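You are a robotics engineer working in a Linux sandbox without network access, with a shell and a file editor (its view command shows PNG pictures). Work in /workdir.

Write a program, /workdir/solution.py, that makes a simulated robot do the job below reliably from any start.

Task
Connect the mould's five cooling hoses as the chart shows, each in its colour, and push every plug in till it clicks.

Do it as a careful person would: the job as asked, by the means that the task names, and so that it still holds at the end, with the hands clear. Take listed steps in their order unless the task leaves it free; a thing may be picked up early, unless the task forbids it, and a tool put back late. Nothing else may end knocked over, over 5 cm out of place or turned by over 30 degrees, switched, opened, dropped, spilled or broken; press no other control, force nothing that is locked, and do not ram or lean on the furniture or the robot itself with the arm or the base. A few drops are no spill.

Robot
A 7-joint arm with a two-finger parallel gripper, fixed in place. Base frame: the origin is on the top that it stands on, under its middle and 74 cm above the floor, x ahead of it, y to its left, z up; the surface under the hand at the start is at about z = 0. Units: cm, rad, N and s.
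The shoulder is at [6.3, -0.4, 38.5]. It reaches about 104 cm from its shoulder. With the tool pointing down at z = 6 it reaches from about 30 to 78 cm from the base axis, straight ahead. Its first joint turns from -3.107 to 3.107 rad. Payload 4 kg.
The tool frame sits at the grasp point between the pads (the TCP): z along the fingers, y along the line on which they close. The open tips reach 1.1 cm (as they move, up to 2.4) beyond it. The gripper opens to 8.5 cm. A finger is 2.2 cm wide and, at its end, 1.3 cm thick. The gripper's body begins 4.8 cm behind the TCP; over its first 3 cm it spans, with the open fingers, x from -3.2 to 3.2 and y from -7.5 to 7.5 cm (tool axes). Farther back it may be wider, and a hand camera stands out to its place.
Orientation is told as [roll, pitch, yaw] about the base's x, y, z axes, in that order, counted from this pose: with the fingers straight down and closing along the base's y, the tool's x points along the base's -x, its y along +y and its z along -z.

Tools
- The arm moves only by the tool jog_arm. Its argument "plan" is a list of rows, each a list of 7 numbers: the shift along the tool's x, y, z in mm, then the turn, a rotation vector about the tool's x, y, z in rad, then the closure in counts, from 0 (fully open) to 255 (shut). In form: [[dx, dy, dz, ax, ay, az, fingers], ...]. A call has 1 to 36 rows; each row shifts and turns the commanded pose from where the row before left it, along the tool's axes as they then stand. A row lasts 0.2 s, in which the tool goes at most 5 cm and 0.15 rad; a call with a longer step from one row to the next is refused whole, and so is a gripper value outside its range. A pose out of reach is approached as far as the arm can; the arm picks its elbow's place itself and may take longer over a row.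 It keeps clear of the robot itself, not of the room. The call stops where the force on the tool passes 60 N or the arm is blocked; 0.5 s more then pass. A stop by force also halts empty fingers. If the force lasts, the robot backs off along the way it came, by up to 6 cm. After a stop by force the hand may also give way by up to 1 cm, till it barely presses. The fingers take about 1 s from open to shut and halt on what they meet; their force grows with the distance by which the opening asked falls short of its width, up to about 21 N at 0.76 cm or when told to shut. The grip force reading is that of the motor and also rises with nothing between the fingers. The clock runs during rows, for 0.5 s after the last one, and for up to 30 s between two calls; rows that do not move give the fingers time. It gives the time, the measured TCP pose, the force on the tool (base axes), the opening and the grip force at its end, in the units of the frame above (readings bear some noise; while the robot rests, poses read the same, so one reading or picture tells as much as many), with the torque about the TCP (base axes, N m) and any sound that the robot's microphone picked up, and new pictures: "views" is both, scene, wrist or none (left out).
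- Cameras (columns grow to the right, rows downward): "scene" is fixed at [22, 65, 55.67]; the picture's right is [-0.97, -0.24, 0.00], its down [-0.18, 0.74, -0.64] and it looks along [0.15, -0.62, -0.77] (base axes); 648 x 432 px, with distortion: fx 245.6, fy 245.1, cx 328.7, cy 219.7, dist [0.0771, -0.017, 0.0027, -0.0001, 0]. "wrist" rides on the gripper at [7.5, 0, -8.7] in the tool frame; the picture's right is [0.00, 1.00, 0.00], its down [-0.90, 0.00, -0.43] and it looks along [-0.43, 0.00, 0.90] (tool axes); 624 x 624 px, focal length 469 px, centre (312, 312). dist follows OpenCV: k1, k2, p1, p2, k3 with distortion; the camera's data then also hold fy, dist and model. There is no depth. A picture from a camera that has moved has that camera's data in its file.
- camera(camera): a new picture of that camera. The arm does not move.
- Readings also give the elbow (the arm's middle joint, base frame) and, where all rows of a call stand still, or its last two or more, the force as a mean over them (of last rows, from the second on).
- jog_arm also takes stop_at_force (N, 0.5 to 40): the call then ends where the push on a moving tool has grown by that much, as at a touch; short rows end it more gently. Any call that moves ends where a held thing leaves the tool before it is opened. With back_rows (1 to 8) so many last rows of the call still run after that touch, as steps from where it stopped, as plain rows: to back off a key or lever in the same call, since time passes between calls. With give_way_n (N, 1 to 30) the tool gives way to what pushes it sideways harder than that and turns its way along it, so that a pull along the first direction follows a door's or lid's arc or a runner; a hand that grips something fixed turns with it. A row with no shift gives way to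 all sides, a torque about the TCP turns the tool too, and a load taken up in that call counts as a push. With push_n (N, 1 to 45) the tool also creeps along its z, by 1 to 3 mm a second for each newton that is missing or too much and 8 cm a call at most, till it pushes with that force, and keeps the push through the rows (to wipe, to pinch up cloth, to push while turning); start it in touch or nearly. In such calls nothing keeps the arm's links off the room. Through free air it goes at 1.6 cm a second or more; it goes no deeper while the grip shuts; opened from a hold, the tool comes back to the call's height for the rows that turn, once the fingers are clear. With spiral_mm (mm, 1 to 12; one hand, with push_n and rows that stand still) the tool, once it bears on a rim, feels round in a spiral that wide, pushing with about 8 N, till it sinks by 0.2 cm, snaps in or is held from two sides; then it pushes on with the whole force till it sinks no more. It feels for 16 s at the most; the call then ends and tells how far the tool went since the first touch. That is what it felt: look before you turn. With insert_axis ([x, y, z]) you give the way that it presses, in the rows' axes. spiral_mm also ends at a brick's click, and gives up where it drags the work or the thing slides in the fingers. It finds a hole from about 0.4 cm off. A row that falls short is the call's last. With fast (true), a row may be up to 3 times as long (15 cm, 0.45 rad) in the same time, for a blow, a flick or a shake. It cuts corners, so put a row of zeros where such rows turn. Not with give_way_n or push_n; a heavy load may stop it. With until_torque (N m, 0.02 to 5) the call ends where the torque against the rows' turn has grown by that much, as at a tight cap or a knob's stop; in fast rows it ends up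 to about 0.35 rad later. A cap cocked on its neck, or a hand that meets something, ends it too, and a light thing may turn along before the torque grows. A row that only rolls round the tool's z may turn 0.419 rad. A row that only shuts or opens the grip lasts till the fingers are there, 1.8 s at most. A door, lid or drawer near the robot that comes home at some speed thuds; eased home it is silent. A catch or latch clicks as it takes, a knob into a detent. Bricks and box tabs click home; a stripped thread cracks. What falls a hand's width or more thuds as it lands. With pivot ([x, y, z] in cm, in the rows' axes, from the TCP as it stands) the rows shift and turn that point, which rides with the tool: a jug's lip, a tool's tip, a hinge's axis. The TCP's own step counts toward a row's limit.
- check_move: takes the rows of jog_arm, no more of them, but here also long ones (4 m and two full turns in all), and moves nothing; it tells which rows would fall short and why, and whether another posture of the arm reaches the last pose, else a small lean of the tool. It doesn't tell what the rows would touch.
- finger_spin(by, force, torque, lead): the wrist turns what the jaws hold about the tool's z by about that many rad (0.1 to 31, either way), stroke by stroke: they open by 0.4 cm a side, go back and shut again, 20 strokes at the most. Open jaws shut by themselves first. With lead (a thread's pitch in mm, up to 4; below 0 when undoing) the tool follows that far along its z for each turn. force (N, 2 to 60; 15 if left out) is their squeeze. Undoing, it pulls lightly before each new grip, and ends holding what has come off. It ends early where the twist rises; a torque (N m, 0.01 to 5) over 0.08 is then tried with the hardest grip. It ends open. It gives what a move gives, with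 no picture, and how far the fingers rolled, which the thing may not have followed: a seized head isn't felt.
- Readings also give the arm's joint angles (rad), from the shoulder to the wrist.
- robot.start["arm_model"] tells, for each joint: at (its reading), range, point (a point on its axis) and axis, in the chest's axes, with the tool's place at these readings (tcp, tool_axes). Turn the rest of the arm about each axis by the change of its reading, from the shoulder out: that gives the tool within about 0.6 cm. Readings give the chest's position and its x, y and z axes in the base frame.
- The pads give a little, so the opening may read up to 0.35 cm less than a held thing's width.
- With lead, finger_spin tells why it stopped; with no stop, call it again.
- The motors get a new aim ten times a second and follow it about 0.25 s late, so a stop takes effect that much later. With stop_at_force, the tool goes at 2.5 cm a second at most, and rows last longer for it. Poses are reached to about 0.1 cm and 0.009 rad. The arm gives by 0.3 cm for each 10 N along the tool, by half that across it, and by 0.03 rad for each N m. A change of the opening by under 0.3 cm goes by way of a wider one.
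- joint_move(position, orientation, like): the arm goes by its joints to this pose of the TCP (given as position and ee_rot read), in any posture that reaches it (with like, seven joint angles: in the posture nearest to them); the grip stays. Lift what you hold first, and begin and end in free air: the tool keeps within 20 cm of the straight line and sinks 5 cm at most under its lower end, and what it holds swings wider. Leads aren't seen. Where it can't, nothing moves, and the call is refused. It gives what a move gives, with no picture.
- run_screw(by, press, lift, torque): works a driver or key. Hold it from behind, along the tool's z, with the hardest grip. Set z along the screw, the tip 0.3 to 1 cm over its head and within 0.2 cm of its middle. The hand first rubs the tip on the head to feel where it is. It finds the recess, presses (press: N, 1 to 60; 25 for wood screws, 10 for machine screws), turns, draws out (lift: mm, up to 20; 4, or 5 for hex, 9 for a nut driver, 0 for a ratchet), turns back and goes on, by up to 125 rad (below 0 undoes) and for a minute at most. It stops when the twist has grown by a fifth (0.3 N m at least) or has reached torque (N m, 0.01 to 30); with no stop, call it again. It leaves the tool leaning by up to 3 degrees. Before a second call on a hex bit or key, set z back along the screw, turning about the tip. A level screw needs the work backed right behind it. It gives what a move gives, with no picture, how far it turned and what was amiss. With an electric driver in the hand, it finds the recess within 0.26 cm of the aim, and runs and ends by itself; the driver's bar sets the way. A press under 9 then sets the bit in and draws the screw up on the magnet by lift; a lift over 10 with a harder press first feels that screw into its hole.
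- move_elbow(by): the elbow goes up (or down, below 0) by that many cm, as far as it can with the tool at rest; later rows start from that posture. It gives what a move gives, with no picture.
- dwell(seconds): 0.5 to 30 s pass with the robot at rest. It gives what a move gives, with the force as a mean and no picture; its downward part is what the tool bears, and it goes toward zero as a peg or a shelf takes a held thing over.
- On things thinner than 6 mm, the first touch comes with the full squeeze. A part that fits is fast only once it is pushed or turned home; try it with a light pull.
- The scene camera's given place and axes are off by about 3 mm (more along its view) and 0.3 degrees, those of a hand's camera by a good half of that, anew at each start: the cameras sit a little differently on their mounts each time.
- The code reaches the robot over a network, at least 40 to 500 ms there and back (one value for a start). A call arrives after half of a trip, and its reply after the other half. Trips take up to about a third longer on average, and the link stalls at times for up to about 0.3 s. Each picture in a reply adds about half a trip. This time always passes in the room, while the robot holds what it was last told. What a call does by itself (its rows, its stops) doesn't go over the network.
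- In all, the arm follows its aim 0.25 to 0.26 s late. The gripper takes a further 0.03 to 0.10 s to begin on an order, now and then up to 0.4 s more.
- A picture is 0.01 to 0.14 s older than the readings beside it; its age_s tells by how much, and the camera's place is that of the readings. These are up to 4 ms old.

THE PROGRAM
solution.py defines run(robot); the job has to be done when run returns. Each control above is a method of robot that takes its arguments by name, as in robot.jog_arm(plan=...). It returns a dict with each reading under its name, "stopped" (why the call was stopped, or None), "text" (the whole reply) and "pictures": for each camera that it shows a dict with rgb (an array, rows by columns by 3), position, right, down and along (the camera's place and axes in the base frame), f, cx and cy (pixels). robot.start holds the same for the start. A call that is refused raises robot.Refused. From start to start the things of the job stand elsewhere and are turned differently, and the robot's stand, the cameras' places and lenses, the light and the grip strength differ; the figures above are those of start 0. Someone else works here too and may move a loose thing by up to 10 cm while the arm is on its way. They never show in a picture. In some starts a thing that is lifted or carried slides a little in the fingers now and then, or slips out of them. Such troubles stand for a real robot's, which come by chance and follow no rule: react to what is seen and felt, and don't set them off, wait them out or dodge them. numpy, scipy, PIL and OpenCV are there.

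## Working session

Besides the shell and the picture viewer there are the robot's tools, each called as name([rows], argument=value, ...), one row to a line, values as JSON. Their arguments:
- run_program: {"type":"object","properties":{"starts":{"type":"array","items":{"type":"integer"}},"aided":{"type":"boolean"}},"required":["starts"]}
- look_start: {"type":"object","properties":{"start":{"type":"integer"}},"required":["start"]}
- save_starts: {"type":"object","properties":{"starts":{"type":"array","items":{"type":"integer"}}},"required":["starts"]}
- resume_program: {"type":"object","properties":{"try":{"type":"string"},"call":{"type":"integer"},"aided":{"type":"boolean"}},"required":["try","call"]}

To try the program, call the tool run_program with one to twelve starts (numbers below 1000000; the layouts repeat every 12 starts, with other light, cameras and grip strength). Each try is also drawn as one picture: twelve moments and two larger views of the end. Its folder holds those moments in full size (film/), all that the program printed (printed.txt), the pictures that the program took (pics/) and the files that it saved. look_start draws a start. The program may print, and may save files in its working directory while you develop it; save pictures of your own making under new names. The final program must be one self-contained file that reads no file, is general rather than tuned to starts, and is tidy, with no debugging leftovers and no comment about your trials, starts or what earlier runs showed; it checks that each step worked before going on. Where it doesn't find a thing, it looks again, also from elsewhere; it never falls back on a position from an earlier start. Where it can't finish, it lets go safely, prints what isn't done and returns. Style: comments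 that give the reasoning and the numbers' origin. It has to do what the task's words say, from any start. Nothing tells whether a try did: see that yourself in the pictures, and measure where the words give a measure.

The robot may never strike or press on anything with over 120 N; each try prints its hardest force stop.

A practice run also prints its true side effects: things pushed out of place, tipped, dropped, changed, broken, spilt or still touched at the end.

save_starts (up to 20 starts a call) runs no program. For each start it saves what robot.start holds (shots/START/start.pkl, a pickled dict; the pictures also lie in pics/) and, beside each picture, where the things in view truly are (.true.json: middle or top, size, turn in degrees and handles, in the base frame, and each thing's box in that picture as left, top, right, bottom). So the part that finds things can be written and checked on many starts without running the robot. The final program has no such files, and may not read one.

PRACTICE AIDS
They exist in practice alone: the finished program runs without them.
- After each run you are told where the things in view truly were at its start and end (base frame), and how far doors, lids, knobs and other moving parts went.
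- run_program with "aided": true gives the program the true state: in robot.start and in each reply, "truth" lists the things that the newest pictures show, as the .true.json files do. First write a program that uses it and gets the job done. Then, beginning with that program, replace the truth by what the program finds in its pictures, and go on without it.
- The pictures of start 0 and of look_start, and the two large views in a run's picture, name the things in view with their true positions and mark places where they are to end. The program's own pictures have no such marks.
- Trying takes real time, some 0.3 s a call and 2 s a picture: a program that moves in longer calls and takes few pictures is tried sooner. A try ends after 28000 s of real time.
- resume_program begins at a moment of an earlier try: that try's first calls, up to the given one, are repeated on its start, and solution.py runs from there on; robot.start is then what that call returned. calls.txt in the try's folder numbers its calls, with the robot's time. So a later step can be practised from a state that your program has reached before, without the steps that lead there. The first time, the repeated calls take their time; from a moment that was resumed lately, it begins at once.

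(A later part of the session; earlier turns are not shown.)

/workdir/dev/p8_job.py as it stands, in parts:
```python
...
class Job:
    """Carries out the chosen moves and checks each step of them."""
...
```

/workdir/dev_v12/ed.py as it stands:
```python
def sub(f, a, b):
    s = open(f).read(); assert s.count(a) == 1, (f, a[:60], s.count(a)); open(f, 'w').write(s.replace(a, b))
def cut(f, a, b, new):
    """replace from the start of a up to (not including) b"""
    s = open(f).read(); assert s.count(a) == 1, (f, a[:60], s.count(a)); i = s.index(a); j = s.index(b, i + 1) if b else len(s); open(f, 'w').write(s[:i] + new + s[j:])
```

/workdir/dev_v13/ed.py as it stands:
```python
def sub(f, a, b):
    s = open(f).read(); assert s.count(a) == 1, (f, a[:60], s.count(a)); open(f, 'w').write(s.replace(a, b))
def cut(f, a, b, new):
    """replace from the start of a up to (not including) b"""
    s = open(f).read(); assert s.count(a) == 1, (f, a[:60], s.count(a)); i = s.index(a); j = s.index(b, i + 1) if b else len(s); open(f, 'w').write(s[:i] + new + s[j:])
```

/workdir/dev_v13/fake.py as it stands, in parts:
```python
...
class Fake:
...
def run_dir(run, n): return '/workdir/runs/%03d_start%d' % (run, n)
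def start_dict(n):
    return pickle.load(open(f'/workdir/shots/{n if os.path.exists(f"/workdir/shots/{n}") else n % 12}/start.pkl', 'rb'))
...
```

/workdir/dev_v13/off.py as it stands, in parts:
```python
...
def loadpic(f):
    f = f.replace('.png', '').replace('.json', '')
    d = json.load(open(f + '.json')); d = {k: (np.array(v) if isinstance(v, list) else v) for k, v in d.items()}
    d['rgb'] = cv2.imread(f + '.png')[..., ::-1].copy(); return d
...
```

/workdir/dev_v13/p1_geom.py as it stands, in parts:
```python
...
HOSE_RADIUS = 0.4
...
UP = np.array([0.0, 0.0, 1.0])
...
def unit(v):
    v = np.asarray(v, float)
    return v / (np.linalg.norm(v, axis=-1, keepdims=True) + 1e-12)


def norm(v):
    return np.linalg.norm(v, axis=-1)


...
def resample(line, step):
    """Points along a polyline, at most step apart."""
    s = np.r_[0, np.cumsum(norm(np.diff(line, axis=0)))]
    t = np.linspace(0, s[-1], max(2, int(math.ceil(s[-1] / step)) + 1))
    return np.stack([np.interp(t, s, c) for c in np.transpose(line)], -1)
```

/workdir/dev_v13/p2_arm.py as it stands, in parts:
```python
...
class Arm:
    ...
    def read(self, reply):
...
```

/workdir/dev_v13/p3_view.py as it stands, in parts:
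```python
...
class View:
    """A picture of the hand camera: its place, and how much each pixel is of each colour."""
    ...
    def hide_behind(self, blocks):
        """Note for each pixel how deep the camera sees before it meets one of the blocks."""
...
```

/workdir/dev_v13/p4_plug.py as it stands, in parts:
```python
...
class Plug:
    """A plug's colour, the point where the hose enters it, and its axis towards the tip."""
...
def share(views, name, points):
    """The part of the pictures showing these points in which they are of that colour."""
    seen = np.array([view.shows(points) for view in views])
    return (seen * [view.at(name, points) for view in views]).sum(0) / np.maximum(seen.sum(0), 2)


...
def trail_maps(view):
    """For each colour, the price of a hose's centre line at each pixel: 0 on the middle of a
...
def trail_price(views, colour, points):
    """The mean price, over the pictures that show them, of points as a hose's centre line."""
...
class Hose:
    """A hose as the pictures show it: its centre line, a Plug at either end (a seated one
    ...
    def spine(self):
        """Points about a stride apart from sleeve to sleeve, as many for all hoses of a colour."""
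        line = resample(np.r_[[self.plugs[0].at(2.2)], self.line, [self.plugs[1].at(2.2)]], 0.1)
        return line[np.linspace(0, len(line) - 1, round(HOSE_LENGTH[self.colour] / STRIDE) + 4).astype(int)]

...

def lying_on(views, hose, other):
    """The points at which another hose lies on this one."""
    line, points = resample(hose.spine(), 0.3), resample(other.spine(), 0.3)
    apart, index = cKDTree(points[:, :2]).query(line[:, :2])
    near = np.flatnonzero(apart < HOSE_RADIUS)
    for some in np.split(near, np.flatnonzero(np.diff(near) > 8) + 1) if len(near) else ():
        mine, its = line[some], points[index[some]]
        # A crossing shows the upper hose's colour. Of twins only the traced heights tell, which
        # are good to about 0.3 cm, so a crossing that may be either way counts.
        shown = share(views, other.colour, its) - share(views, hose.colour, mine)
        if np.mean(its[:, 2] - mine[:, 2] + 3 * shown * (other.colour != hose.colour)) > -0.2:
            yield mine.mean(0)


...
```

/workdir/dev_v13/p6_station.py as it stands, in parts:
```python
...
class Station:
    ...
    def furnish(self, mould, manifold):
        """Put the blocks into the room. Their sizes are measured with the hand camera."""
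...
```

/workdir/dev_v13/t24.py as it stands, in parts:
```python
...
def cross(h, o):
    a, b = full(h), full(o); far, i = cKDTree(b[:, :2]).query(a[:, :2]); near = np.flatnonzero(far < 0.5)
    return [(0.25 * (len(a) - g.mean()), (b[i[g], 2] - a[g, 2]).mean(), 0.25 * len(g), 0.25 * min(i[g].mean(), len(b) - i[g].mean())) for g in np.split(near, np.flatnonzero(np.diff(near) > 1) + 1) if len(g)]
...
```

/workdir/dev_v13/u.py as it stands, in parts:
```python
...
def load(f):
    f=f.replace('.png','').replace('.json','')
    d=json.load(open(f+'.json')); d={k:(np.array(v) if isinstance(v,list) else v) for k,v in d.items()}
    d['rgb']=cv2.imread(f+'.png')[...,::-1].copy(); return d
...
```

```bash
cd /workdir; cat dev/lg.sh; grep -n -E "^(survey|SHIFT|CONNECT|TROUBLE|  shift|HELD|END|GIVING)|under" runs/060_start229/log.txt | cut -c1-190 | head -70; ls runs/060_start229 | head -40
```

```text
# condensed log: lg.sh run start from to width
grep -v '^  prove\|^  pull\|^  scene\|^calib' runs/$1_start$2/log.txt | awk '/^    [rb]|^  (push|at grip|opening|side|close|held|leave)/{sub(/^ +/,""); printf " | %s", $0; next} {printf "\n%s", $0}' | sed -e 's/ top [0-9]*//g; s/ cpu [0-9]*//; s/  */ /g; s/stopped in row \([0-9]*\)[^|]*/STOP\1 /g; s/\[ /[/g' | cut -c1-${5:-250} | sed -n "$3,$4p"
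3:survey 1 7 views t 63 cpu 11
5:    red 0.15 [-38  17   1] 0.79 [17 12  1] 0.91 top 1 under red@-19
6:    blue 0.23 [-21  25   1] 0.82 [25 19  1] 0.73 top 1 under red@1 under blue@1
7:    blue 0.25 [18 26  1] 0.67 [-28  17   1] 0.79 top 1 under red@1 under blue@1
11:CONNECT red 0 D price 3.1 risk 0.8 lean 35
25:survey 2 4 views t 175 cpu 23
26:    red 0.15 D [ 7 27  1] 0.89 top 16 under red@-7
28:    blue 0.16 [-21  25   1] 0.84 [25 19  1] 0.86 top 1 under blue@1
32:  shift red price 5.1 7.4 up 3.3 = 9.6 turn 10 rise 12 [-12.34  10.22   9.9 ] -> [-12.61   6.27  11.16]
33:  shift red price 2.9 1.1 up 0.0 = 4.6 turn 7 rise 36 [-31.49  16.29   2.72] -> [-39.85  17.     3.01] haul 33 [39.7 -0.  35.7] tilt 0.35
34:  shift red price 2.9 1.4 up 0.0 = 4.1 turn 7 rise 36 [-31.49  16.29   2.72] -> [-25.85  14.     3.01] haul 33 [36.9 -0.  40.9] tilt 0.70
35:  shift red price 3.2 1.4 up 0.0 = 4.0 turn 7 rise 36 [-31.49  16.29   2.72] -> [-32.85  14.     3.01] haul 33 [36.9 -0.  44.9] tilt 0.70
36:SHIFT red
42:survey 3 4 views t 318 cpu 38
43:    red 0.17 D [ 7 27  1] 0.90 top 17 under red@1
45:    blue 0.25 [-21  25   1] 0.85 [25 19  1] 0.79 top 1 under red@6 under blue@0
49:  shift red price 3.7 6.7 up 2.7 = 7.6 turn 17 rise 10 [-11.95  10.22  11.81] -> [-11.81   4.59  11.18]
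50:  shift red price 2.9 1.5 up 0.0 = 4.1 turn 10 rise 36 [-33.06  14.57   2.73] -> [-25.85  14.     3.01] haul 33 [36.9 -0.  40.9] tilt 0.70
51:  shift red price 3.1 1.5 up 0.0 = 3.9 turn 10 rise 36 [-33.06  14.57   2.73] -> [-32.85  14.     3.01] haul 33 [36.9  0.  44.9] tilt 0.70
52:SHIFT red
58:survey 4 4 views t 462 cpu 51
59:    red 0.17 D [ 6 27  1] 0.89 top 17 under red@0
61:    blue 0.33 [-28  17   1] 0.85 [18 26  1] 0.68 top 1 under red@-5
62:    blue 0.25 [-21  25   1] 0.83 [25 19  1] 0.78 top 1 under red@5 under blue@1
65:  shift red price 3.7 6.8 up 2.8 = 7.7 turn 17 rise 9 [-12.31  10.91  12.1 ] -> [-11.65   4.44  11.19]
66:SHIFT red
70:survey 5 4 views t 550 cpu 59
72:    red 0.21 D [ 1 24  1] 0.78 top 19 under red@0
73:    blue 0.35 [-28  17   1] 0.85 [18 26  1] 0.75 top 1 under red@-13 under red@2
74:    blue 0.32 [25 19  1] 0.78 [-21  25   1] 0.85 top 1 under red@9 under red@0 under blue@1
77:CONNECT red 1 5 price 1.5 risk 0.3 lean 35
93:survey 6 4 views t 651 cpu 65
96:    blue 0.17 [-21  25   1] 0.82 [25 19  1] 0.85 top 1 under blue@-1
98:survey 7 7 views t 672 cpu 71
100:    blue 0.16 [-28  18   1] 0.82 [18 26  1] 0.86 top 1 under blue@-2
104:CONNECT blue 0 B price -1.1 risk -1.1 lean 45
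118:survey 8 4 views t 786 cpu 81
123:survey 9 7 views t 806 cpu 85
129:CONNECT blue 1 3 price 4.1 risk 2.8 lean 45
143:survey 10 4 views t 909 cpu 91
148:survey 11 7 views t 929 cpu 95
153:TROUBLE the next hose isn't to be seen
155:survey 12 4 views t 954 cpu 99
160:survey 13 7 views t 974 cpu 104
165:TROUBLE the next hose isn't to be seen
167:survey 14 7 views t 1023 cpu 111
172:GIVING UP the next hose isn't to be seen
173:END ['3', '5', 'B', 'D'] cpu 111
calls.txt
close01.pkl
close03.pkl
close05.pkl
close07.pkl
film
film.png
held02.pkl
held04.pkl
held06.pkl
held08.pkl
log.txt
pics
printed.txt
scene01.jpg
scene02.jpg
scene03.jpg
scene04.jpg
scene05.jpg
scene06.jpg
scene07.jpg
scene08.jpg
scene09.jpg
scene10.jpg
scene11.jpg
scene12.jpg
scene13.jpg
scene14.jpg
solution.py
survey01.jpg
survey01.pkl
survey02.jpg
survey02.pkl
survey03.jpg
survey03.pkl
survey04.jpg
survey04.pkl
survey05.jpg
survey05.pkl
survey06.jpg
```

```bash
cd /workdir; sed -n 1,35p runs/060_start229/log.txt | cut -c1-200; for s in 205 217; do sed -n 1,14p runs/060_start$s/log.txt | cut -c1-200; done; python3 - <<'E'
import pickle,numpy as np
np.set_printoptions(precision=1,suppress=True,linewidth=200)
for f in ['060_229','060_217','060_205']:
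    d=pickle.load(open('/tmp/tw/%s.pkl'%f,'rb'))
    for l,ps,pr,sh in d['hoses']:
        if ps[0]['colour']=='red': print(f,l[0],l[-1],l[:,:2].mean(0),l[:,2])
E
```

```text
sighting 0.69 [37.98 46.31  0.77]
calibrate 42 42 rms 0.36 err [-0.03  0.2  -0.07] [ 0.72  3.54 -2.24] dz -0.01
survey 1 7 views t 63 cpu 11
    red 0.15 [-42  11   1] 0.85 [ 9 27  1] 0.89 top 2
    red 0.15 [-38  17   1] 0.79 [17 12  1] 0.91 top 1 under red@-19
    blue 0.23 [-21  25   1] 0.82 [25 19  1] 0.73 top 1 under red@1 under blue@1
    blue 0.25 [18 26  1] 0.67 [-28  17   1] 0.79 top 1 under red@1 under blue@1
    black 0.21 [-23   8   1] 0.73 [ 8 11  1] 0.77 top 1
  prove red 0 D least 3.0 risk 0.6 total 12.3
  prove red 0 D least 3.1 risk 0.8 total 3.1
CONNECT red 0 D price 3.1 risk 0.8 lean 35
  close score 0.92 moved [0.08 0.07 0.06] [-0. -0.  0.] 
  at grip [ 0.01 -0.01 -0.01] None
  opening 1.45
  side 120 fall 39
  held score 0.83 moved [0.02 0.12 0.09] [ 0.01 -0.   -0.01] 
  push 9 [-28.9   -1.01  11.02]  True
  poke [-0.02 -0.07 -0.74]
  push 20 [-28.93  -1.05  10.41] snap True
  pull [ 0.   -0.12 -1.34]  stopped in row 4: the force on the tool changed by as much as was asked; the commanded pose now lies on the row's line, as far along as the tool got
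  push 25 [-28.93  -1.06  10.39]  True
  scene 1 t 126
  leave [-26.36   9.38  20.58] [-10.02  13.75  34.63] False
  scene 2 t 144
survey 2 4 views t 175 cpu 23
    red 0.15 D [ 7 27  1] 0.89 top 16 under red@-7
    red 0.14 [17 12  1] 0.90 [-37  17   1] 0.87 top 5
    blue 0.16 [-21  25   1] 0.84 [25 19  1] 0.86 top 1 under blue@1
    blue 0.20 [-28  17   1] 0.81 [18 26  1] 0.86 top 1
    black 0.26 [ 8 11  1] 0.81 [-23   8   1] 0.67 top 1
  prove red 1 5 least 2.9 risk 1.7 total 3.3
  shift red price 5.1 7.4 up 3.3 = 9.6 turn 10 rise 12 [-12.34  10.22   9.9 ] -> [-12.61   6.27  11.16]
  shift red price 2.9 1.1 up 0.0 = 4.6 turn 7 rise 36 [-31.49  16.29   2.72] -> [-39.85  17.     3.01] haul 33 [39.7 -0.  35.7] tilt 0.35
  shift red price 2.9 1.4 up 0.0 = 4.1 turn 7 rise 36 [-31.49  16.29   2.72] -> [-25.85  14.     3.01] haul 33 [36.9 -0.  40.9] tilt 0.70
  shift red price 3.2 1.4 up 0.0 = 4.0 turn 7 rise 36 [-31.49  16.29   2.72] -> [-32.85  14.     3.01] haul 33 [36.9 -0.  44.9] tilt 0.70
sighting 0.84 [38.15 46.3   0.77]
calibrate 41 41 rms 0.23 err [-0.   -0.02  0.23] [ 0.35  2.76 -3.85] dz -0.01
survey 1 7 views t 59 cpu 12
    red 0.13 [-42  11   1] 0.88 [ 9 27  1] 0.91 top 2 under red@-20
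    red 0.14 [-38  17   1] 0.81 [17 12  1] 0.90 top 2
    blue 0.23 [-21  25   1] 0.82 [25 19  1] 0.70 top 1 under red@1 under blue@1
    blue 0.25 [-28  17   1] 0.81 [18 26  1] 0.65 top 2 under red@2
    black 0.22 [ 8 11  1] 0.79 [-23   8   1] 0.70 top 1
  prove red 0 D least 2.0 risk -0.1 total 4.8
  prove red 0 D least 2.1 risk 0.2 total 2.1
CONNECT red 0 D price 2.1 risk 0.2 lean 45
  close score 0.91 moved [-0.03  0.    0.05] [-0.01 -0.01  0.01] 
  at grip [-0.03  0.06 -0.  ] None
  opening 1.47
sighting 0.99 [38.27 46.05  0.77]
calibrate 43 43 rms 0.26 err [ 0.05  0.11 -0.1 ] [-0.36 -0.81 -1.05] dz -0.02
survey 1 7 views t 52 cpu 11
    red 0.13 [-42  11   1] 0.88 [ 9 27  1] 0.89 top 2 under red@-20
    red 0.13 [-38  17   1] 0.86 [17 12  1] 0.90 top 1
    blue 0.22 [-21  25   1] 0.86 [25 19  1] 0.69 top 1 under red@2 under blue@1
    blue 0.20 [-28  17   1] 0.83 [18 26  1] 0.80 top 1 under red@2
    black 0.21 [ 8 11  1] 0.78 [-23   8   1] 0.73 top 1
  prove red 0 D least 2.0 risk -0.1 total 5.1
  prove red 0 D least 2.1 risk 0.2 total 2.1
CONNECT red 0 D price 2.1 risk 0.2 lean 45
  close score 0.91 moved [ 0.   -0.01  0.02] [-0. -0.  0.] 
  at grip [-0.14  0.02 -0.1 ] None
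  opening 1.47
060_229 [ 2.6 26.6  0.7] [25.1 69.9  1.4] [16.  47.4] [0.7 0.6 0.6 0.4 0.4 0.4 0.5 0.5 0.5 0.5 0.4 0.3 0.3 0.4 0.5 0.6 0.6 0.6 0.6 0.4 0.4 0.6 0.8 1.2 1.6 1.9 2.  2.1 2.2 2.2 2.2 2.2 1.9 1.4]
060_229 [ 1.6 33.6  0.7] [39.8 64.9  0.8] [21.3 48.6] [0.7 0.7 0.6 0.4 0.4 0.4 0.5 0.7 1.1 1.2 1.3 1.4 1.5 1.4 1.4 1.3 1.  0.7 0.5 0.4 0.4 0.4 0.5 0.6 0.5 0.3 0.4 0.5 0.6 0.6 0.6 0.6 0.6 0.8]
060_217 [39.6 64.9  0.7] [ 1.3 33.5  0.8] [21.  48.4] [0.7 0.8 0.6 0.5 0.4 0.4 0.5 0.6 0.7 0.7 0.5 0.5 0.6 0.6 0.7 0.8 0.9 0.9 1.  1.  1.2 1.3 1.3 1.2 1.1 1.  1.  1.  1.1 1.  0.7 0.5 0.3 0.8]
060_217 [ 2.4 26.5  0.7] [24.9 69.8  1.4] [15.7 47.3] [0.7 0.7 0.6 0.5 0.4 0.4 0.3 0.4 0.4 0.5 0.5 0.5 0.5 0.5 0.5 0.6 0.7 0.7 0.7 0.6 0.9 1.4 1.7 1.9 2.  2.1 2.2 2.1 1.7 1.5 1.5 1.4 1.4 1.4]
060_205 [24.9 69.9  1.5] [ 2.5 26.5  0.8] [15.7 47.1] [1.5 1.6 1.8 1.9 2.  2.1 2.2 2.1 2.1 2.  1.7 1.3 1.  0.7 0.6 0.6 0.6 0.5 0.4 0.4 0.3 0.4 0.4 0.5 0.5 0.5 0.6 0.5 0.3 0.3 0.3 0.6 0.9 0.8]
060_205 [ 1.4 33.5  0.7] [39.6 64.9  0.7] [21.1 48.4] [0.7 0.5 0.3 0.3 0.4 0.6 0.8 1.1 1.4 1.5 1.5 1.6 1.5 1.3 0.9 0.7 0.5 0.5 0.5 0.6 0.6 0.5 0.5 0.6 0.8 1.  1.1 0.9 0.6 0.5 0.5 0.5 0.5 0.7]
```

```bash
cd /workdir; python3 - <<'E'
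import pickle,numpy as np
np.set_printoptions(precision=1,suppress=True,linewidth=200)
for k in (1,2):
    d=pickle.load(open('runs/060_start229/survey%02d.pkl'%k,'rb'))
    for h in d['hoses']:
        l,ps=h[:2]
        if ps[0]['colour']=='red': print(k,l[0],l[-1],l[:,2])
E
cat dev/rp.py; ls -t /tmp/*.py | head; cat /tmp/tw0.py 2>/dev/null
```

```text
1 [ 2.6 26.6  0.7] [25.1 69.9  1.4] [0.7 0.8 0.6 0.5 0.4 0.4 0.3 0.3 0.4 0.6 0.8 1.  1.1 0.9 0.8 0.8 0.7 0.5 0.4 0.6 0.8 1.1 1.4 1.7 1.9 2.  2.1 2.1 2.2 2.1 2.2 2.2 2.  1.4]
1 [ 1.6 33.6  0.7] [39.8 64.9  0.7] [0.7 0.6 0.5 0.5 0.7 0.7 0.9 1.  1.  0.9 0.7 0.6 0.6 0.7 0.8 0.9 0.9 0.8 0.7 0.6 0.6 0.5 0.5 0.7 0.8 0.9 1.  1.  1.  0.8 0.5 0.3 0.3 0.7]
2 [20.6 25.1 11.8] [24.  67.8  1.2] [11.8 13.3 14.6 15.6 16.1 16.5 16.5 16.3 16.  15.5 14.9 14.2 13.3 12.3 11.3 10.4  9.4  8.5  7.7  6.9  6.   5.1  4.2  3.7  3.4  3.1  2.8  2.5  2.1  1.8  1.6  1.5  1.3  1.2]
2 [39.3 65.5  0.8] [ 2.1 34.2  0.8] [0.8 0.7 0.7 0.7 0.8 1.1 1.7 2.2 2.8 3.4 4.  4.5 4.8 4.9 4.9 4.9 4.9 4.9 4.9 4.6 4.2 3.8 3.4 2.9 2.4 2.1 2.  1.8 1.7 1.4 1.  0.6 0.5 0.8]
# rp.py run start first_ids survey_ids home : rebuild a survey and the choice from a try's pictures (no log needed)
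exec(open('/workdir/dev/fake.py').read())
import sys
def rebuild(run, n, ids, home, first=None):
    d = run_dir(run, n); s = dict(start_dict(n))
    files = sorted(glob.glob(d + '/pics/*wrist.png'), key=lambda f: int(os.path.basename(f).split('_')[0]))
    num = dict(zip([0] + [int(l.split()[0]) for l in open(d + '/calls.txt') if 'camera' in l], files))
    rb = Fake(s, s['joint angles']); job = Job(rb); st = job.station
    V = lambda i: View(loadpic(num[i]), st.mount, 8.5)
    early = first or list(num)[1:8]
    pose = max((sight_station(V(i)) for i in [0] + early[:3]), key=lambda x: x[1])[0]
    man = (*(pose[:2] + MANIFOLD_U * heading(pose[2])[:2]), pose[2]); st.furnish(pose, man)
    views = [V(i) for i in early]
    for v in views: v.hide_behind(st.blocks.boxes)
    error, *poses, sockets, fitting = calibrate(views, sight_block(views, MOULD, pose), sight_block(views, MANIFOLD, man))
    st.mount.error, st.sockets = error, sockets; st.furnish(*poses)
    st.read(views, []); st.home = set(home); views = [V(i) for i in ids]
    st.read(views, [])
    pic = loadpic(num[ids[-1]]); ax = np.column_stack([pic['right'], pic['down'], pic['along']]); R = Rotation.from_matrix(ax @ st.mount.axes.T).as_matrix()
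    q = st.arm.kin.postures((pic['position'] - R @ st.mount.place)[None], R[None])[0]
    if len(q): rb.q = q[st.arm.kin.strain(q).argmin()]; job.arm.read(rb.reply())
    return job, views
def overlay(job, views, name='a.png', size=480, cols=4):
    ims = []
    for v in views:
        im = (np.clip(v.rgb, 0, 1) * 255).astype(np.uint8).copy()
        for i, h in enumerate(job.station.hoses):
            col = [(0, 255, 0), (255, 255, 0), (255, 0, 255), (0, 255, 255), (255, 255, 255)][i % 5]
            cv2.polylines(im, [np.int32(v.project(h.line) * 8)], False, col, 1, cv2.LINE_AA, 3)
        ims.append(cv2.resize(im, (size, size), interpolation=cv2.INTER_AREA))
    save(name, ims, cols)
DEBUG['t'] = 0
if len(sys.argv) > 3:
    job, views = rebuild(int(sys.argv[1]), int(sys.argv[2]), [int(x) for x in sys.argv[3].split(',')], sys.argv[4] if len(sys.argv) > 4 else '')
    overlay(job, views); st = job.station
    print('edge', st.edge)
    move = job.chooser.choose(); print(type(move).__name__, move.hose.colour, st.local(move.hold.p))
/tmp/tw1.py
/tmp/tw.py
/tmp/e.py
/tmp/c.py
/tmp/sh.py
/tmp/probe.py
/tmp/s_old.py
/tmp/s3.py
/tmp/s.py
/tmp/mp.py
```

```bash
cd /workdir/dev; cat /tmp/tw.py; cat > /tmp/tw2.py <<'E'
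import os,sys
os.environ['OMP_NUM_THREADS']='1'
exec(open('/workdir/dev/fake.py').read())
import pickle,glob
def heights(views, hose, point, other):
    line = resample(hose.spine(), 0.5)
    d = norm((line - point)[:, :2]); clear = cKDTree(resample(other.spine(),0.3)[:, :2]).query(line[:, :2])[0]
    some = d < 9
    side = unit(np.cross(np.gradient(line, axis=0), UP))[some]
    grid = np.stack(np.meshgrid(np.linspace(-0.8,0.8,17), np.linspace(-1.2,1.2,25)), -1).reshape(-1,2)
    price = trail_price(views, hose.colour, line[some][:, None] + grid[:, :1] * side[:, None] + grid[:, 1:] * UP)
    w = np.exp(-(price - price.min(1, keepdims=True)) / 0.02); w /= w.sum(1, keepdims=True)
    return d[some], clear[some], line[some, 2], line[some, 2] + w @ grid[:, 1], price.min(1)
res=[]
for f in sorted(glob.glob('/tmp/tw/*.pkl'))[int(sys.argv[1])::2]:
    d=pickle.load(open(f,'rb')); n=int(f.split('_')[-1][:-4]); run=int(os.path.basename(f)[:3])
    s=start_dict(n); rb=Fake(s,s['joint angles']); job=Job(rb); st=job.station
    st.mount.error=d['error']; st.mount.cast=d['cast']; st.furnish(*d['poses'])
    views=[View(loadpic(x),st.mount,8.5) for x in d['files']]
    for v in views: v.hide_behind(st.blocks.boxes); trail_maps(v)
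    sets=[[Hose(l,[Plug(**p) for p in ps],pr,sh) for l,ps,pr,sh in d['hoses']]]
    g=run_dir(run,n)+'/survey01.pkl'
    if os.path.exists(g): sets.append([Hose(h[0],[Plug(**p) for p in h[1]],*h[2:]) for h in pickle.load(open(g,'rb'))['hoses']])
    for k,hs in enumerate(sets):
      for a,b in itertools.combinations(hs,2):
        if a.colour!=b.colour: continue
        if a.spine()[:,0].mean()+a.spine()[:,1].mean()*0.37>b.spine()[:,0].mean()+b.spine()[:,1].mean()*0.37: a,b=b,a
        line, points = resample(a.spine(), 0.3), resample(b.spine(), 0.3)
        apart, index = cKDTree(points[:, :2]).query(line[:, :2])
        near = np.flatnonzero(apart < HOSE_RADIUS)
        for some in np.split(near, np.flatnonzero(np.diff(near) > 8) + 1) if len(near) else ():
            mine, its = line[some], points[index[some]]; c=mine.mean(0)
            res.append((n%12,a.colour,n,k,c,np.mean(its[:,2]-mine[:,2]),[heights(vs,a,c,b) for vs in (views,views[:4])],[heights(vs,b,c,a) for vs in (views,views[:4])]))
pickle.dump(res,open('/tmp/twres%s.pkl'%sys.argv[1],'wb'))
E
(python3 /tmp/tw2.py 0 & python3 /tmp/tw2.py 1; wait) 2>&1 | tail
cat > /tmp/tw3.py <<'E'
import pickle,numpy as np,collections
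res=pickle.load(open('/tmp/twres0.pkl','rb'))+pickle.load(open('/tmp/twres1.pkl','rb'))
G=collections.defaultdict(list)
for L,col,n,k,c,old,A,B in res:
    row=[old]
    for j in (0,1):
      for lo,hi in ((0,3),(0,5),(0,7),(2,7)):
        f=lambda X:np.mean(X[3][(X[0]>=lo)&(X[0]<hi)])
        row.append(f(B[j])-f(A[j]))
    G[L,col].append(row)
np.set_printoptions(precision=2,suppress=True,linewidth=200)
for k,v in sorted(G.items()):
    v=np.array(v); print(k,len(v)); print(' mean',v.mean(0)); print(' min ',v.min(0)); print(' max ',v.max(0))
E
python3 /tmp/tw3.py
```

```text
import sys
args=sys.argv[1:]; sys.argv=sys.argv[:1]
exec(open('/workdir/dev/rp.py').read())
log=lambda *a:None; log_hoses=lambda *a:None
d=args[0]; run=int(d[5:8]); n=int(d.split('start')[1]); d='/workdir/'+d
s = dict(start_dict(n))
files = sorted(glob.glob(d + '/pics/*wrist.png'), key=lambda f: int(os.path.basename(f).split('_')[0]))
rb = Fake(s, s['joint angles']); job = Job(rb); st = job.station
rgb=loadpic(files[0])['rgb'].astype(np.float32)/255; st.mount.cast=colour_cast(rgb[saturation(rgb)<0.5])
V = lambda f: View(loadpic(f), st.mount, 8.5)
for k in range(4):
    pose,score=sight_station(V(files[k]))
    if score>0.61: break
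early=files[k+1:k+8]
man = (*(pose[:2] + MANIFOLD_U * heading(pose[2])[:2]), pose[2]); st.furnish(pose, man)
views = [V(i) for i in early]
for v in views: v.hide_behind(st.blocks.boxes)
error, *poses, sockets, fitting = calibrate(views, sight_block(views, MOULD, pose), sight_block(views, MANIFOLD, man))
st.mount.error, st.sockets = error, sockets; st.furnish(*poses)
st.read(views, [])
pickle.dump(dict(files=early,error=error,poses=poses,cast=st.mount.cast,hoses=[(h.line,[vars(p) for p in h.plugs],h.price,h.shown) for h in st.hoses]),open('/tmp/tw/%03d_%d.pkl'%(run,n),'wb'))
(0, 'blue') 20
 mean [0.75 0.75 0.86 0.86 0.92 0.76 0.89 0.86 0.95]
 min  [0.15 0.48 0.68 0.66 0.66 0.5  0.7  0.63 0.63]
 max  [1.18 0.93 1.06 1.07 1.12 0.94 1.1  1.04 1.15]
(1, 'blue') 26
 mean [-0.42 -0.54 -0.6  -0.57 -0.64 -0.57 -0.61 -0.58 -0.64]
 min  [-1.08 -0.87 -0.82 -0.75 -0.8  -0.94 -0.87 -0.78 -0.78]
 max  [ 0.37 -0.09 -0.34 -0.38 -0.37 -0.1  -0.34 -0.38 -0.36]
(1, 'red') 26
 mean [0.65 0.43 0.54 0.48 0.6  0.41 0.58 0.51 0.65]
 min  [-0.36  0.04  0.3   0.31  0.47 -0.11  0.25  0.27  0.44]
 max  [1.34 0.8  0.75 0.64 0.75 0.81 0.82 0.69 0.9 ]
(5, 'red') 20
 mean [-0.95 -0.19 -0.49 -0.65 -0.87 -0.17 -0.48 -0.65 -0.88]
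 min  [-1.76 -0.35 -0.63 -0.76 -1.03 -0.33 -0.64 -0.77 -1.08]
 max  [ 0.76  0.01 -0.07 -0.34 -0.48  0.01 -0.09 -0.36 -0.5 ]
(7, 'red') 20
 mean [-1.17 -0.89 -1.06 -1.07 -1.31 -0.85 -1.02 -1.04 -1.3 ]
 min  [-1.77 -1.1  -1.2  -1.19 -1.35 -1.03 -1.15 -1.16 -1.37]
 max  [-0.69 -0.74 -0.96 -1.   -1.24 -0.68 -0.92 -0.97 -1.21]
```

```bash
cd /workdir; cp -r dev dev_v14; cat > /tmp/e.py <<'E'
from ed import *
sub('p4_plug.py','''def lying_on(views, hose, other):
''','''def height_at(views, hose, crossing):
    """A hose's height at a crossing, to about 0.2 cm. The trace errs by 0.5 cm, and twins run
    into one at the crossing itself, so the hose is sought anew from 2 to 7 cm beside it."""
    line = resample(hose.spine(), 0.5)
    along = 0.5 * (np.arange(len(line)) - norm((line - crossing)[:, :2]).argmin())
    some = (np.abs(along) >= 2) & (np.abs(along) < 7)
    side, up = (grid.reshape(-1, 1) for grid in np.meshgrid(np.arange(-8, 9) / 10, np.arange(-12, 13) / 10))
    points = line[some, None] + side * unit(np.cross(np.gradient(line, axis=0), UP))[some, None] + up * UP
    price = trail_price(views, hose.colour, points)
    heights = np.average(points[..., 2], 1, np.exp(-price / 0.02))
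    return np.polyfit(along[some], heights, 1)[1]


def lying_on(views, hose, other):
''')
sub('p4_plug.py','''        # A crossing shows the upper hose's colour. Of twins only the traced heights tell, which
        # are good to about 0.3 cm, so a crossing that may be either way counts.
        shown = share(views, other.colour, its) - share(views, hose.colour, mine)
        if np.mean(its[:, 2] - mine[:, 2] + 3 * shown * (other.colour != hose.colour)) > -0.2:
            yield mine.mean(0)
''','''        # A crossing shows the upper hose's colour. Of twins only the heights tell, and a
        # crossing that may be either way counts.
        if other.colour == hose.colour:
            above = height_at(views, other, mine.mean(0)) - height_at(views, hose, mine.mean(0))
        else:
            shown = share(views, other.colour, its) - share(views, hose.colour, mine)
            above = np.mean(its[:, 2] - mine[:, 2] + 3 * shown)
        if above > -0.2:
            yield mine.mean(0)
''')
E
(cd dev; PYTHONPATH=. python3 /tmp/e.py); cat dev/off.py | head -20
cat > /tmp/tw2.py <<'E'
import os,sys
os.environ['OMP_NUM_THREADS']='1'
exec(open('/workdir/dev/fake.py').read())
import pickle,glob
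res=[]
for f in sorted(glob.glob('/tmp/tw/*.pkl'))[int(sys.argv[1])::2]:
    d=pickle.load(open(f,'rb')); n=int(f.split('_')[-1][:-4]); run=int(os.path.basename(f)[:3])
    s=start_dict(n); rb=Fake(s,s['joint angles']); job=Job(rb); st=job.station
    st.mount.error=d['error']; st.mount.cast=d['cast']; st.furnish(*d['poses'])
    views=[View(loadpic(x),st.mount,8.5) for x in d['files']]
    for v in views: v.hide_behind(st.blocks.boxes); trail_maps(v)
    sets=[[Hose(l,[Plug(**p) for p in ps],pr,sh) for l,ps,pr,sh in d['hoses']]]
    g=run_dir(run,n)+'/survey01.pkl'
    if os.path.exists(g): sets.append([Hose(h[0],[Plug(**p) for p in h[1]],*h[2:]) for h in pickle.load(open(g,'rb'))['hoses']])
    for k,hs in enumerate(sets):
      for a,b in itertools.combinations(hs,2):
        if a.colour!=b.colour: continue
        if a.spine()[:,0].mean()+a.spine()[:,1].mean()*0.37>b.spine()[:,0].mean()+b.spine()[:,1].mean()*0.37: a,b=b,a
        line, points = resample(a.spine(), 0.3), resample(b.spine(), 0.3)
        apart, index = cKDTree(points[:, :2]).query(line[:, :2])
        near = np.flatnonzero(apart < HOSE_RADIUS)
        for some in np.split(near, np.flatnonzero(np.diff(near) > 8) + 1) if len(near) else ():
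            mine, its = line[some], points[index[some]]; c=mine.mean(0)
            res.append((n%12,a.colour,[np.mean(its[:,2]-mine[:,2])]+[height_at(vs,b,c)-height_at(vs,a,c) for vs in (views,views[:4])]+[len(list(lying_on(views,a,b))),len(list(lying_on(views,b,a)))]))
pickle.dump(res,open('/tmp/twres%s.pkl'%sys.argv[1],'wb'))
E
cd dev; (python3 /tmp/tw2.py 0 & python3 /tmp/tw2.py 1; wait) 2>&1 | tail
python3 - <<'E'
import pickle,numpy as np,collections
res=pickle.load(open('/tmp/twres0.pkl','rb'))+pickle.load(open('/tmp/twres1.pkl','rb'))
G=collections.defaultdict(list)
for L,col,row in res: G[L,col].append(row)
np.set_printoptions(precision=2,suppress=True,linewidth=200)
for k,v in sorted(G.items()):
    v=np.array(v); print(k,len(v)); print(' mean',v.mean(0)); print(' min ',v.min(0)); print(' max ',v.max(0))
E
```

```text
import glob, os, json, types
__name__ = 'offline'
for f in ['p1_geom.py', 'dbg.py'] + sorted(glob.glob('/workdir/dev/p[2-9]*.py')):
    exec(compile(open(os.path.join('/workdir/dev', f)).read(), f, 'exec'))
def loadpic(f):
    f = f.replace('.png', '').replace('.json', '')
    d = json.load(open(f + '.json')); d = {k: (np.array(v) if isinstance(v, list) else v) for k, v in d.items()}
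    d['rgb'] = cv2.imread(f + '.png')[..., ::-1].copy(); return d
def start_of(n):
    s = pickle.load(open(f'/workdir/shots/{n}/start.pkl', 'rb')); a = Arm(types.SimpleNamespace(start=s))
    return a, Mount(a, s['pictures']['wrist'])
def survey_dir(n): return glob.glob(f'/workdir/runs/00[89]_start{n}')[0]
def survey_pics(n): return [loadpic(f) for f in sorted(glob.glob(survey_dir(n) + '/pics/*wrist.png'))[1:]]
def save(name, ims, cols):
    ims = list(ims)
    while len(ims) % cols: ims.append(np.zeros_like(ims[0]))
    cv2.imwrite('/workdir/v/' + name, np.vstack([np.hstack(ims[i:i + cols]) for i in range(0, len(ims), cols)])[..., ::-1])
STA = pickle.load(open('/workdir/dev/station.pkl', 'rb'))
def blocks_of(n):
    mo = STA[n][1]; Rm = spin(UP * mo[2]); o = np.r_[mo[:2], 0]; r = Room(); r.boxes = r.boxes[:1]
(0, 'blue') 20
 mean [0.75 1.32 1.48 1.   0.  ]
 min  [0.15 1.03 1.16 1.   0.  ]
 max  [1.18 1.52 1.67 1.   0.  ]
(1, 'blue') 26
 mean [-0.42 -0.68 -0.67  0.    1.  ]
 min  [-1.08 -0.84 -0.84  0.    1.  ]
 max  [ 0.37 -0.42 -0.42  0.    1.  ]
(1, 'red') 26
 mean [0.65 0.61 0.67 1.   0.  ]
 min  [-0.36  0.44  0.38  1.    0.  ]
 max  [1.34 0.75 0.9  1.   0.  ]
(5, 'red') 20
 mean [-0.95 -0.84 -0.84  0.    1.  ]
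 min  [-1.76 -0.99 -1.04  0.    1.  ]
 max  [ 0.76 -0.4  -0.42  0.    1.  ]
(7, 'red') 20
 mean [-1.17 -1.33 -1.31  0.    1.  ]
 min  [-1.77 -1.4  -1.39  0.    1.  ]
 max  [-0.69 -1.2  -1.2   0.    1.  ]
```

```bash
cd /workdir; grep -n "def unit" -A3 dev/p1_geom.py; python3 dev/strip.py /workdir/solution.py; cp solution.py final_v8.py; grep -n -i -E "debug|log\(|log_" solution.py | head; wc -l solution.py
```

```text
69:def unit(v):
70-    v = np.asarray(v, float)
71-    return v / (np.linalg.norm(v, axis=-1, keepdims=True) + 1e-12)
72-
2216 lines
2216 solution.py
```

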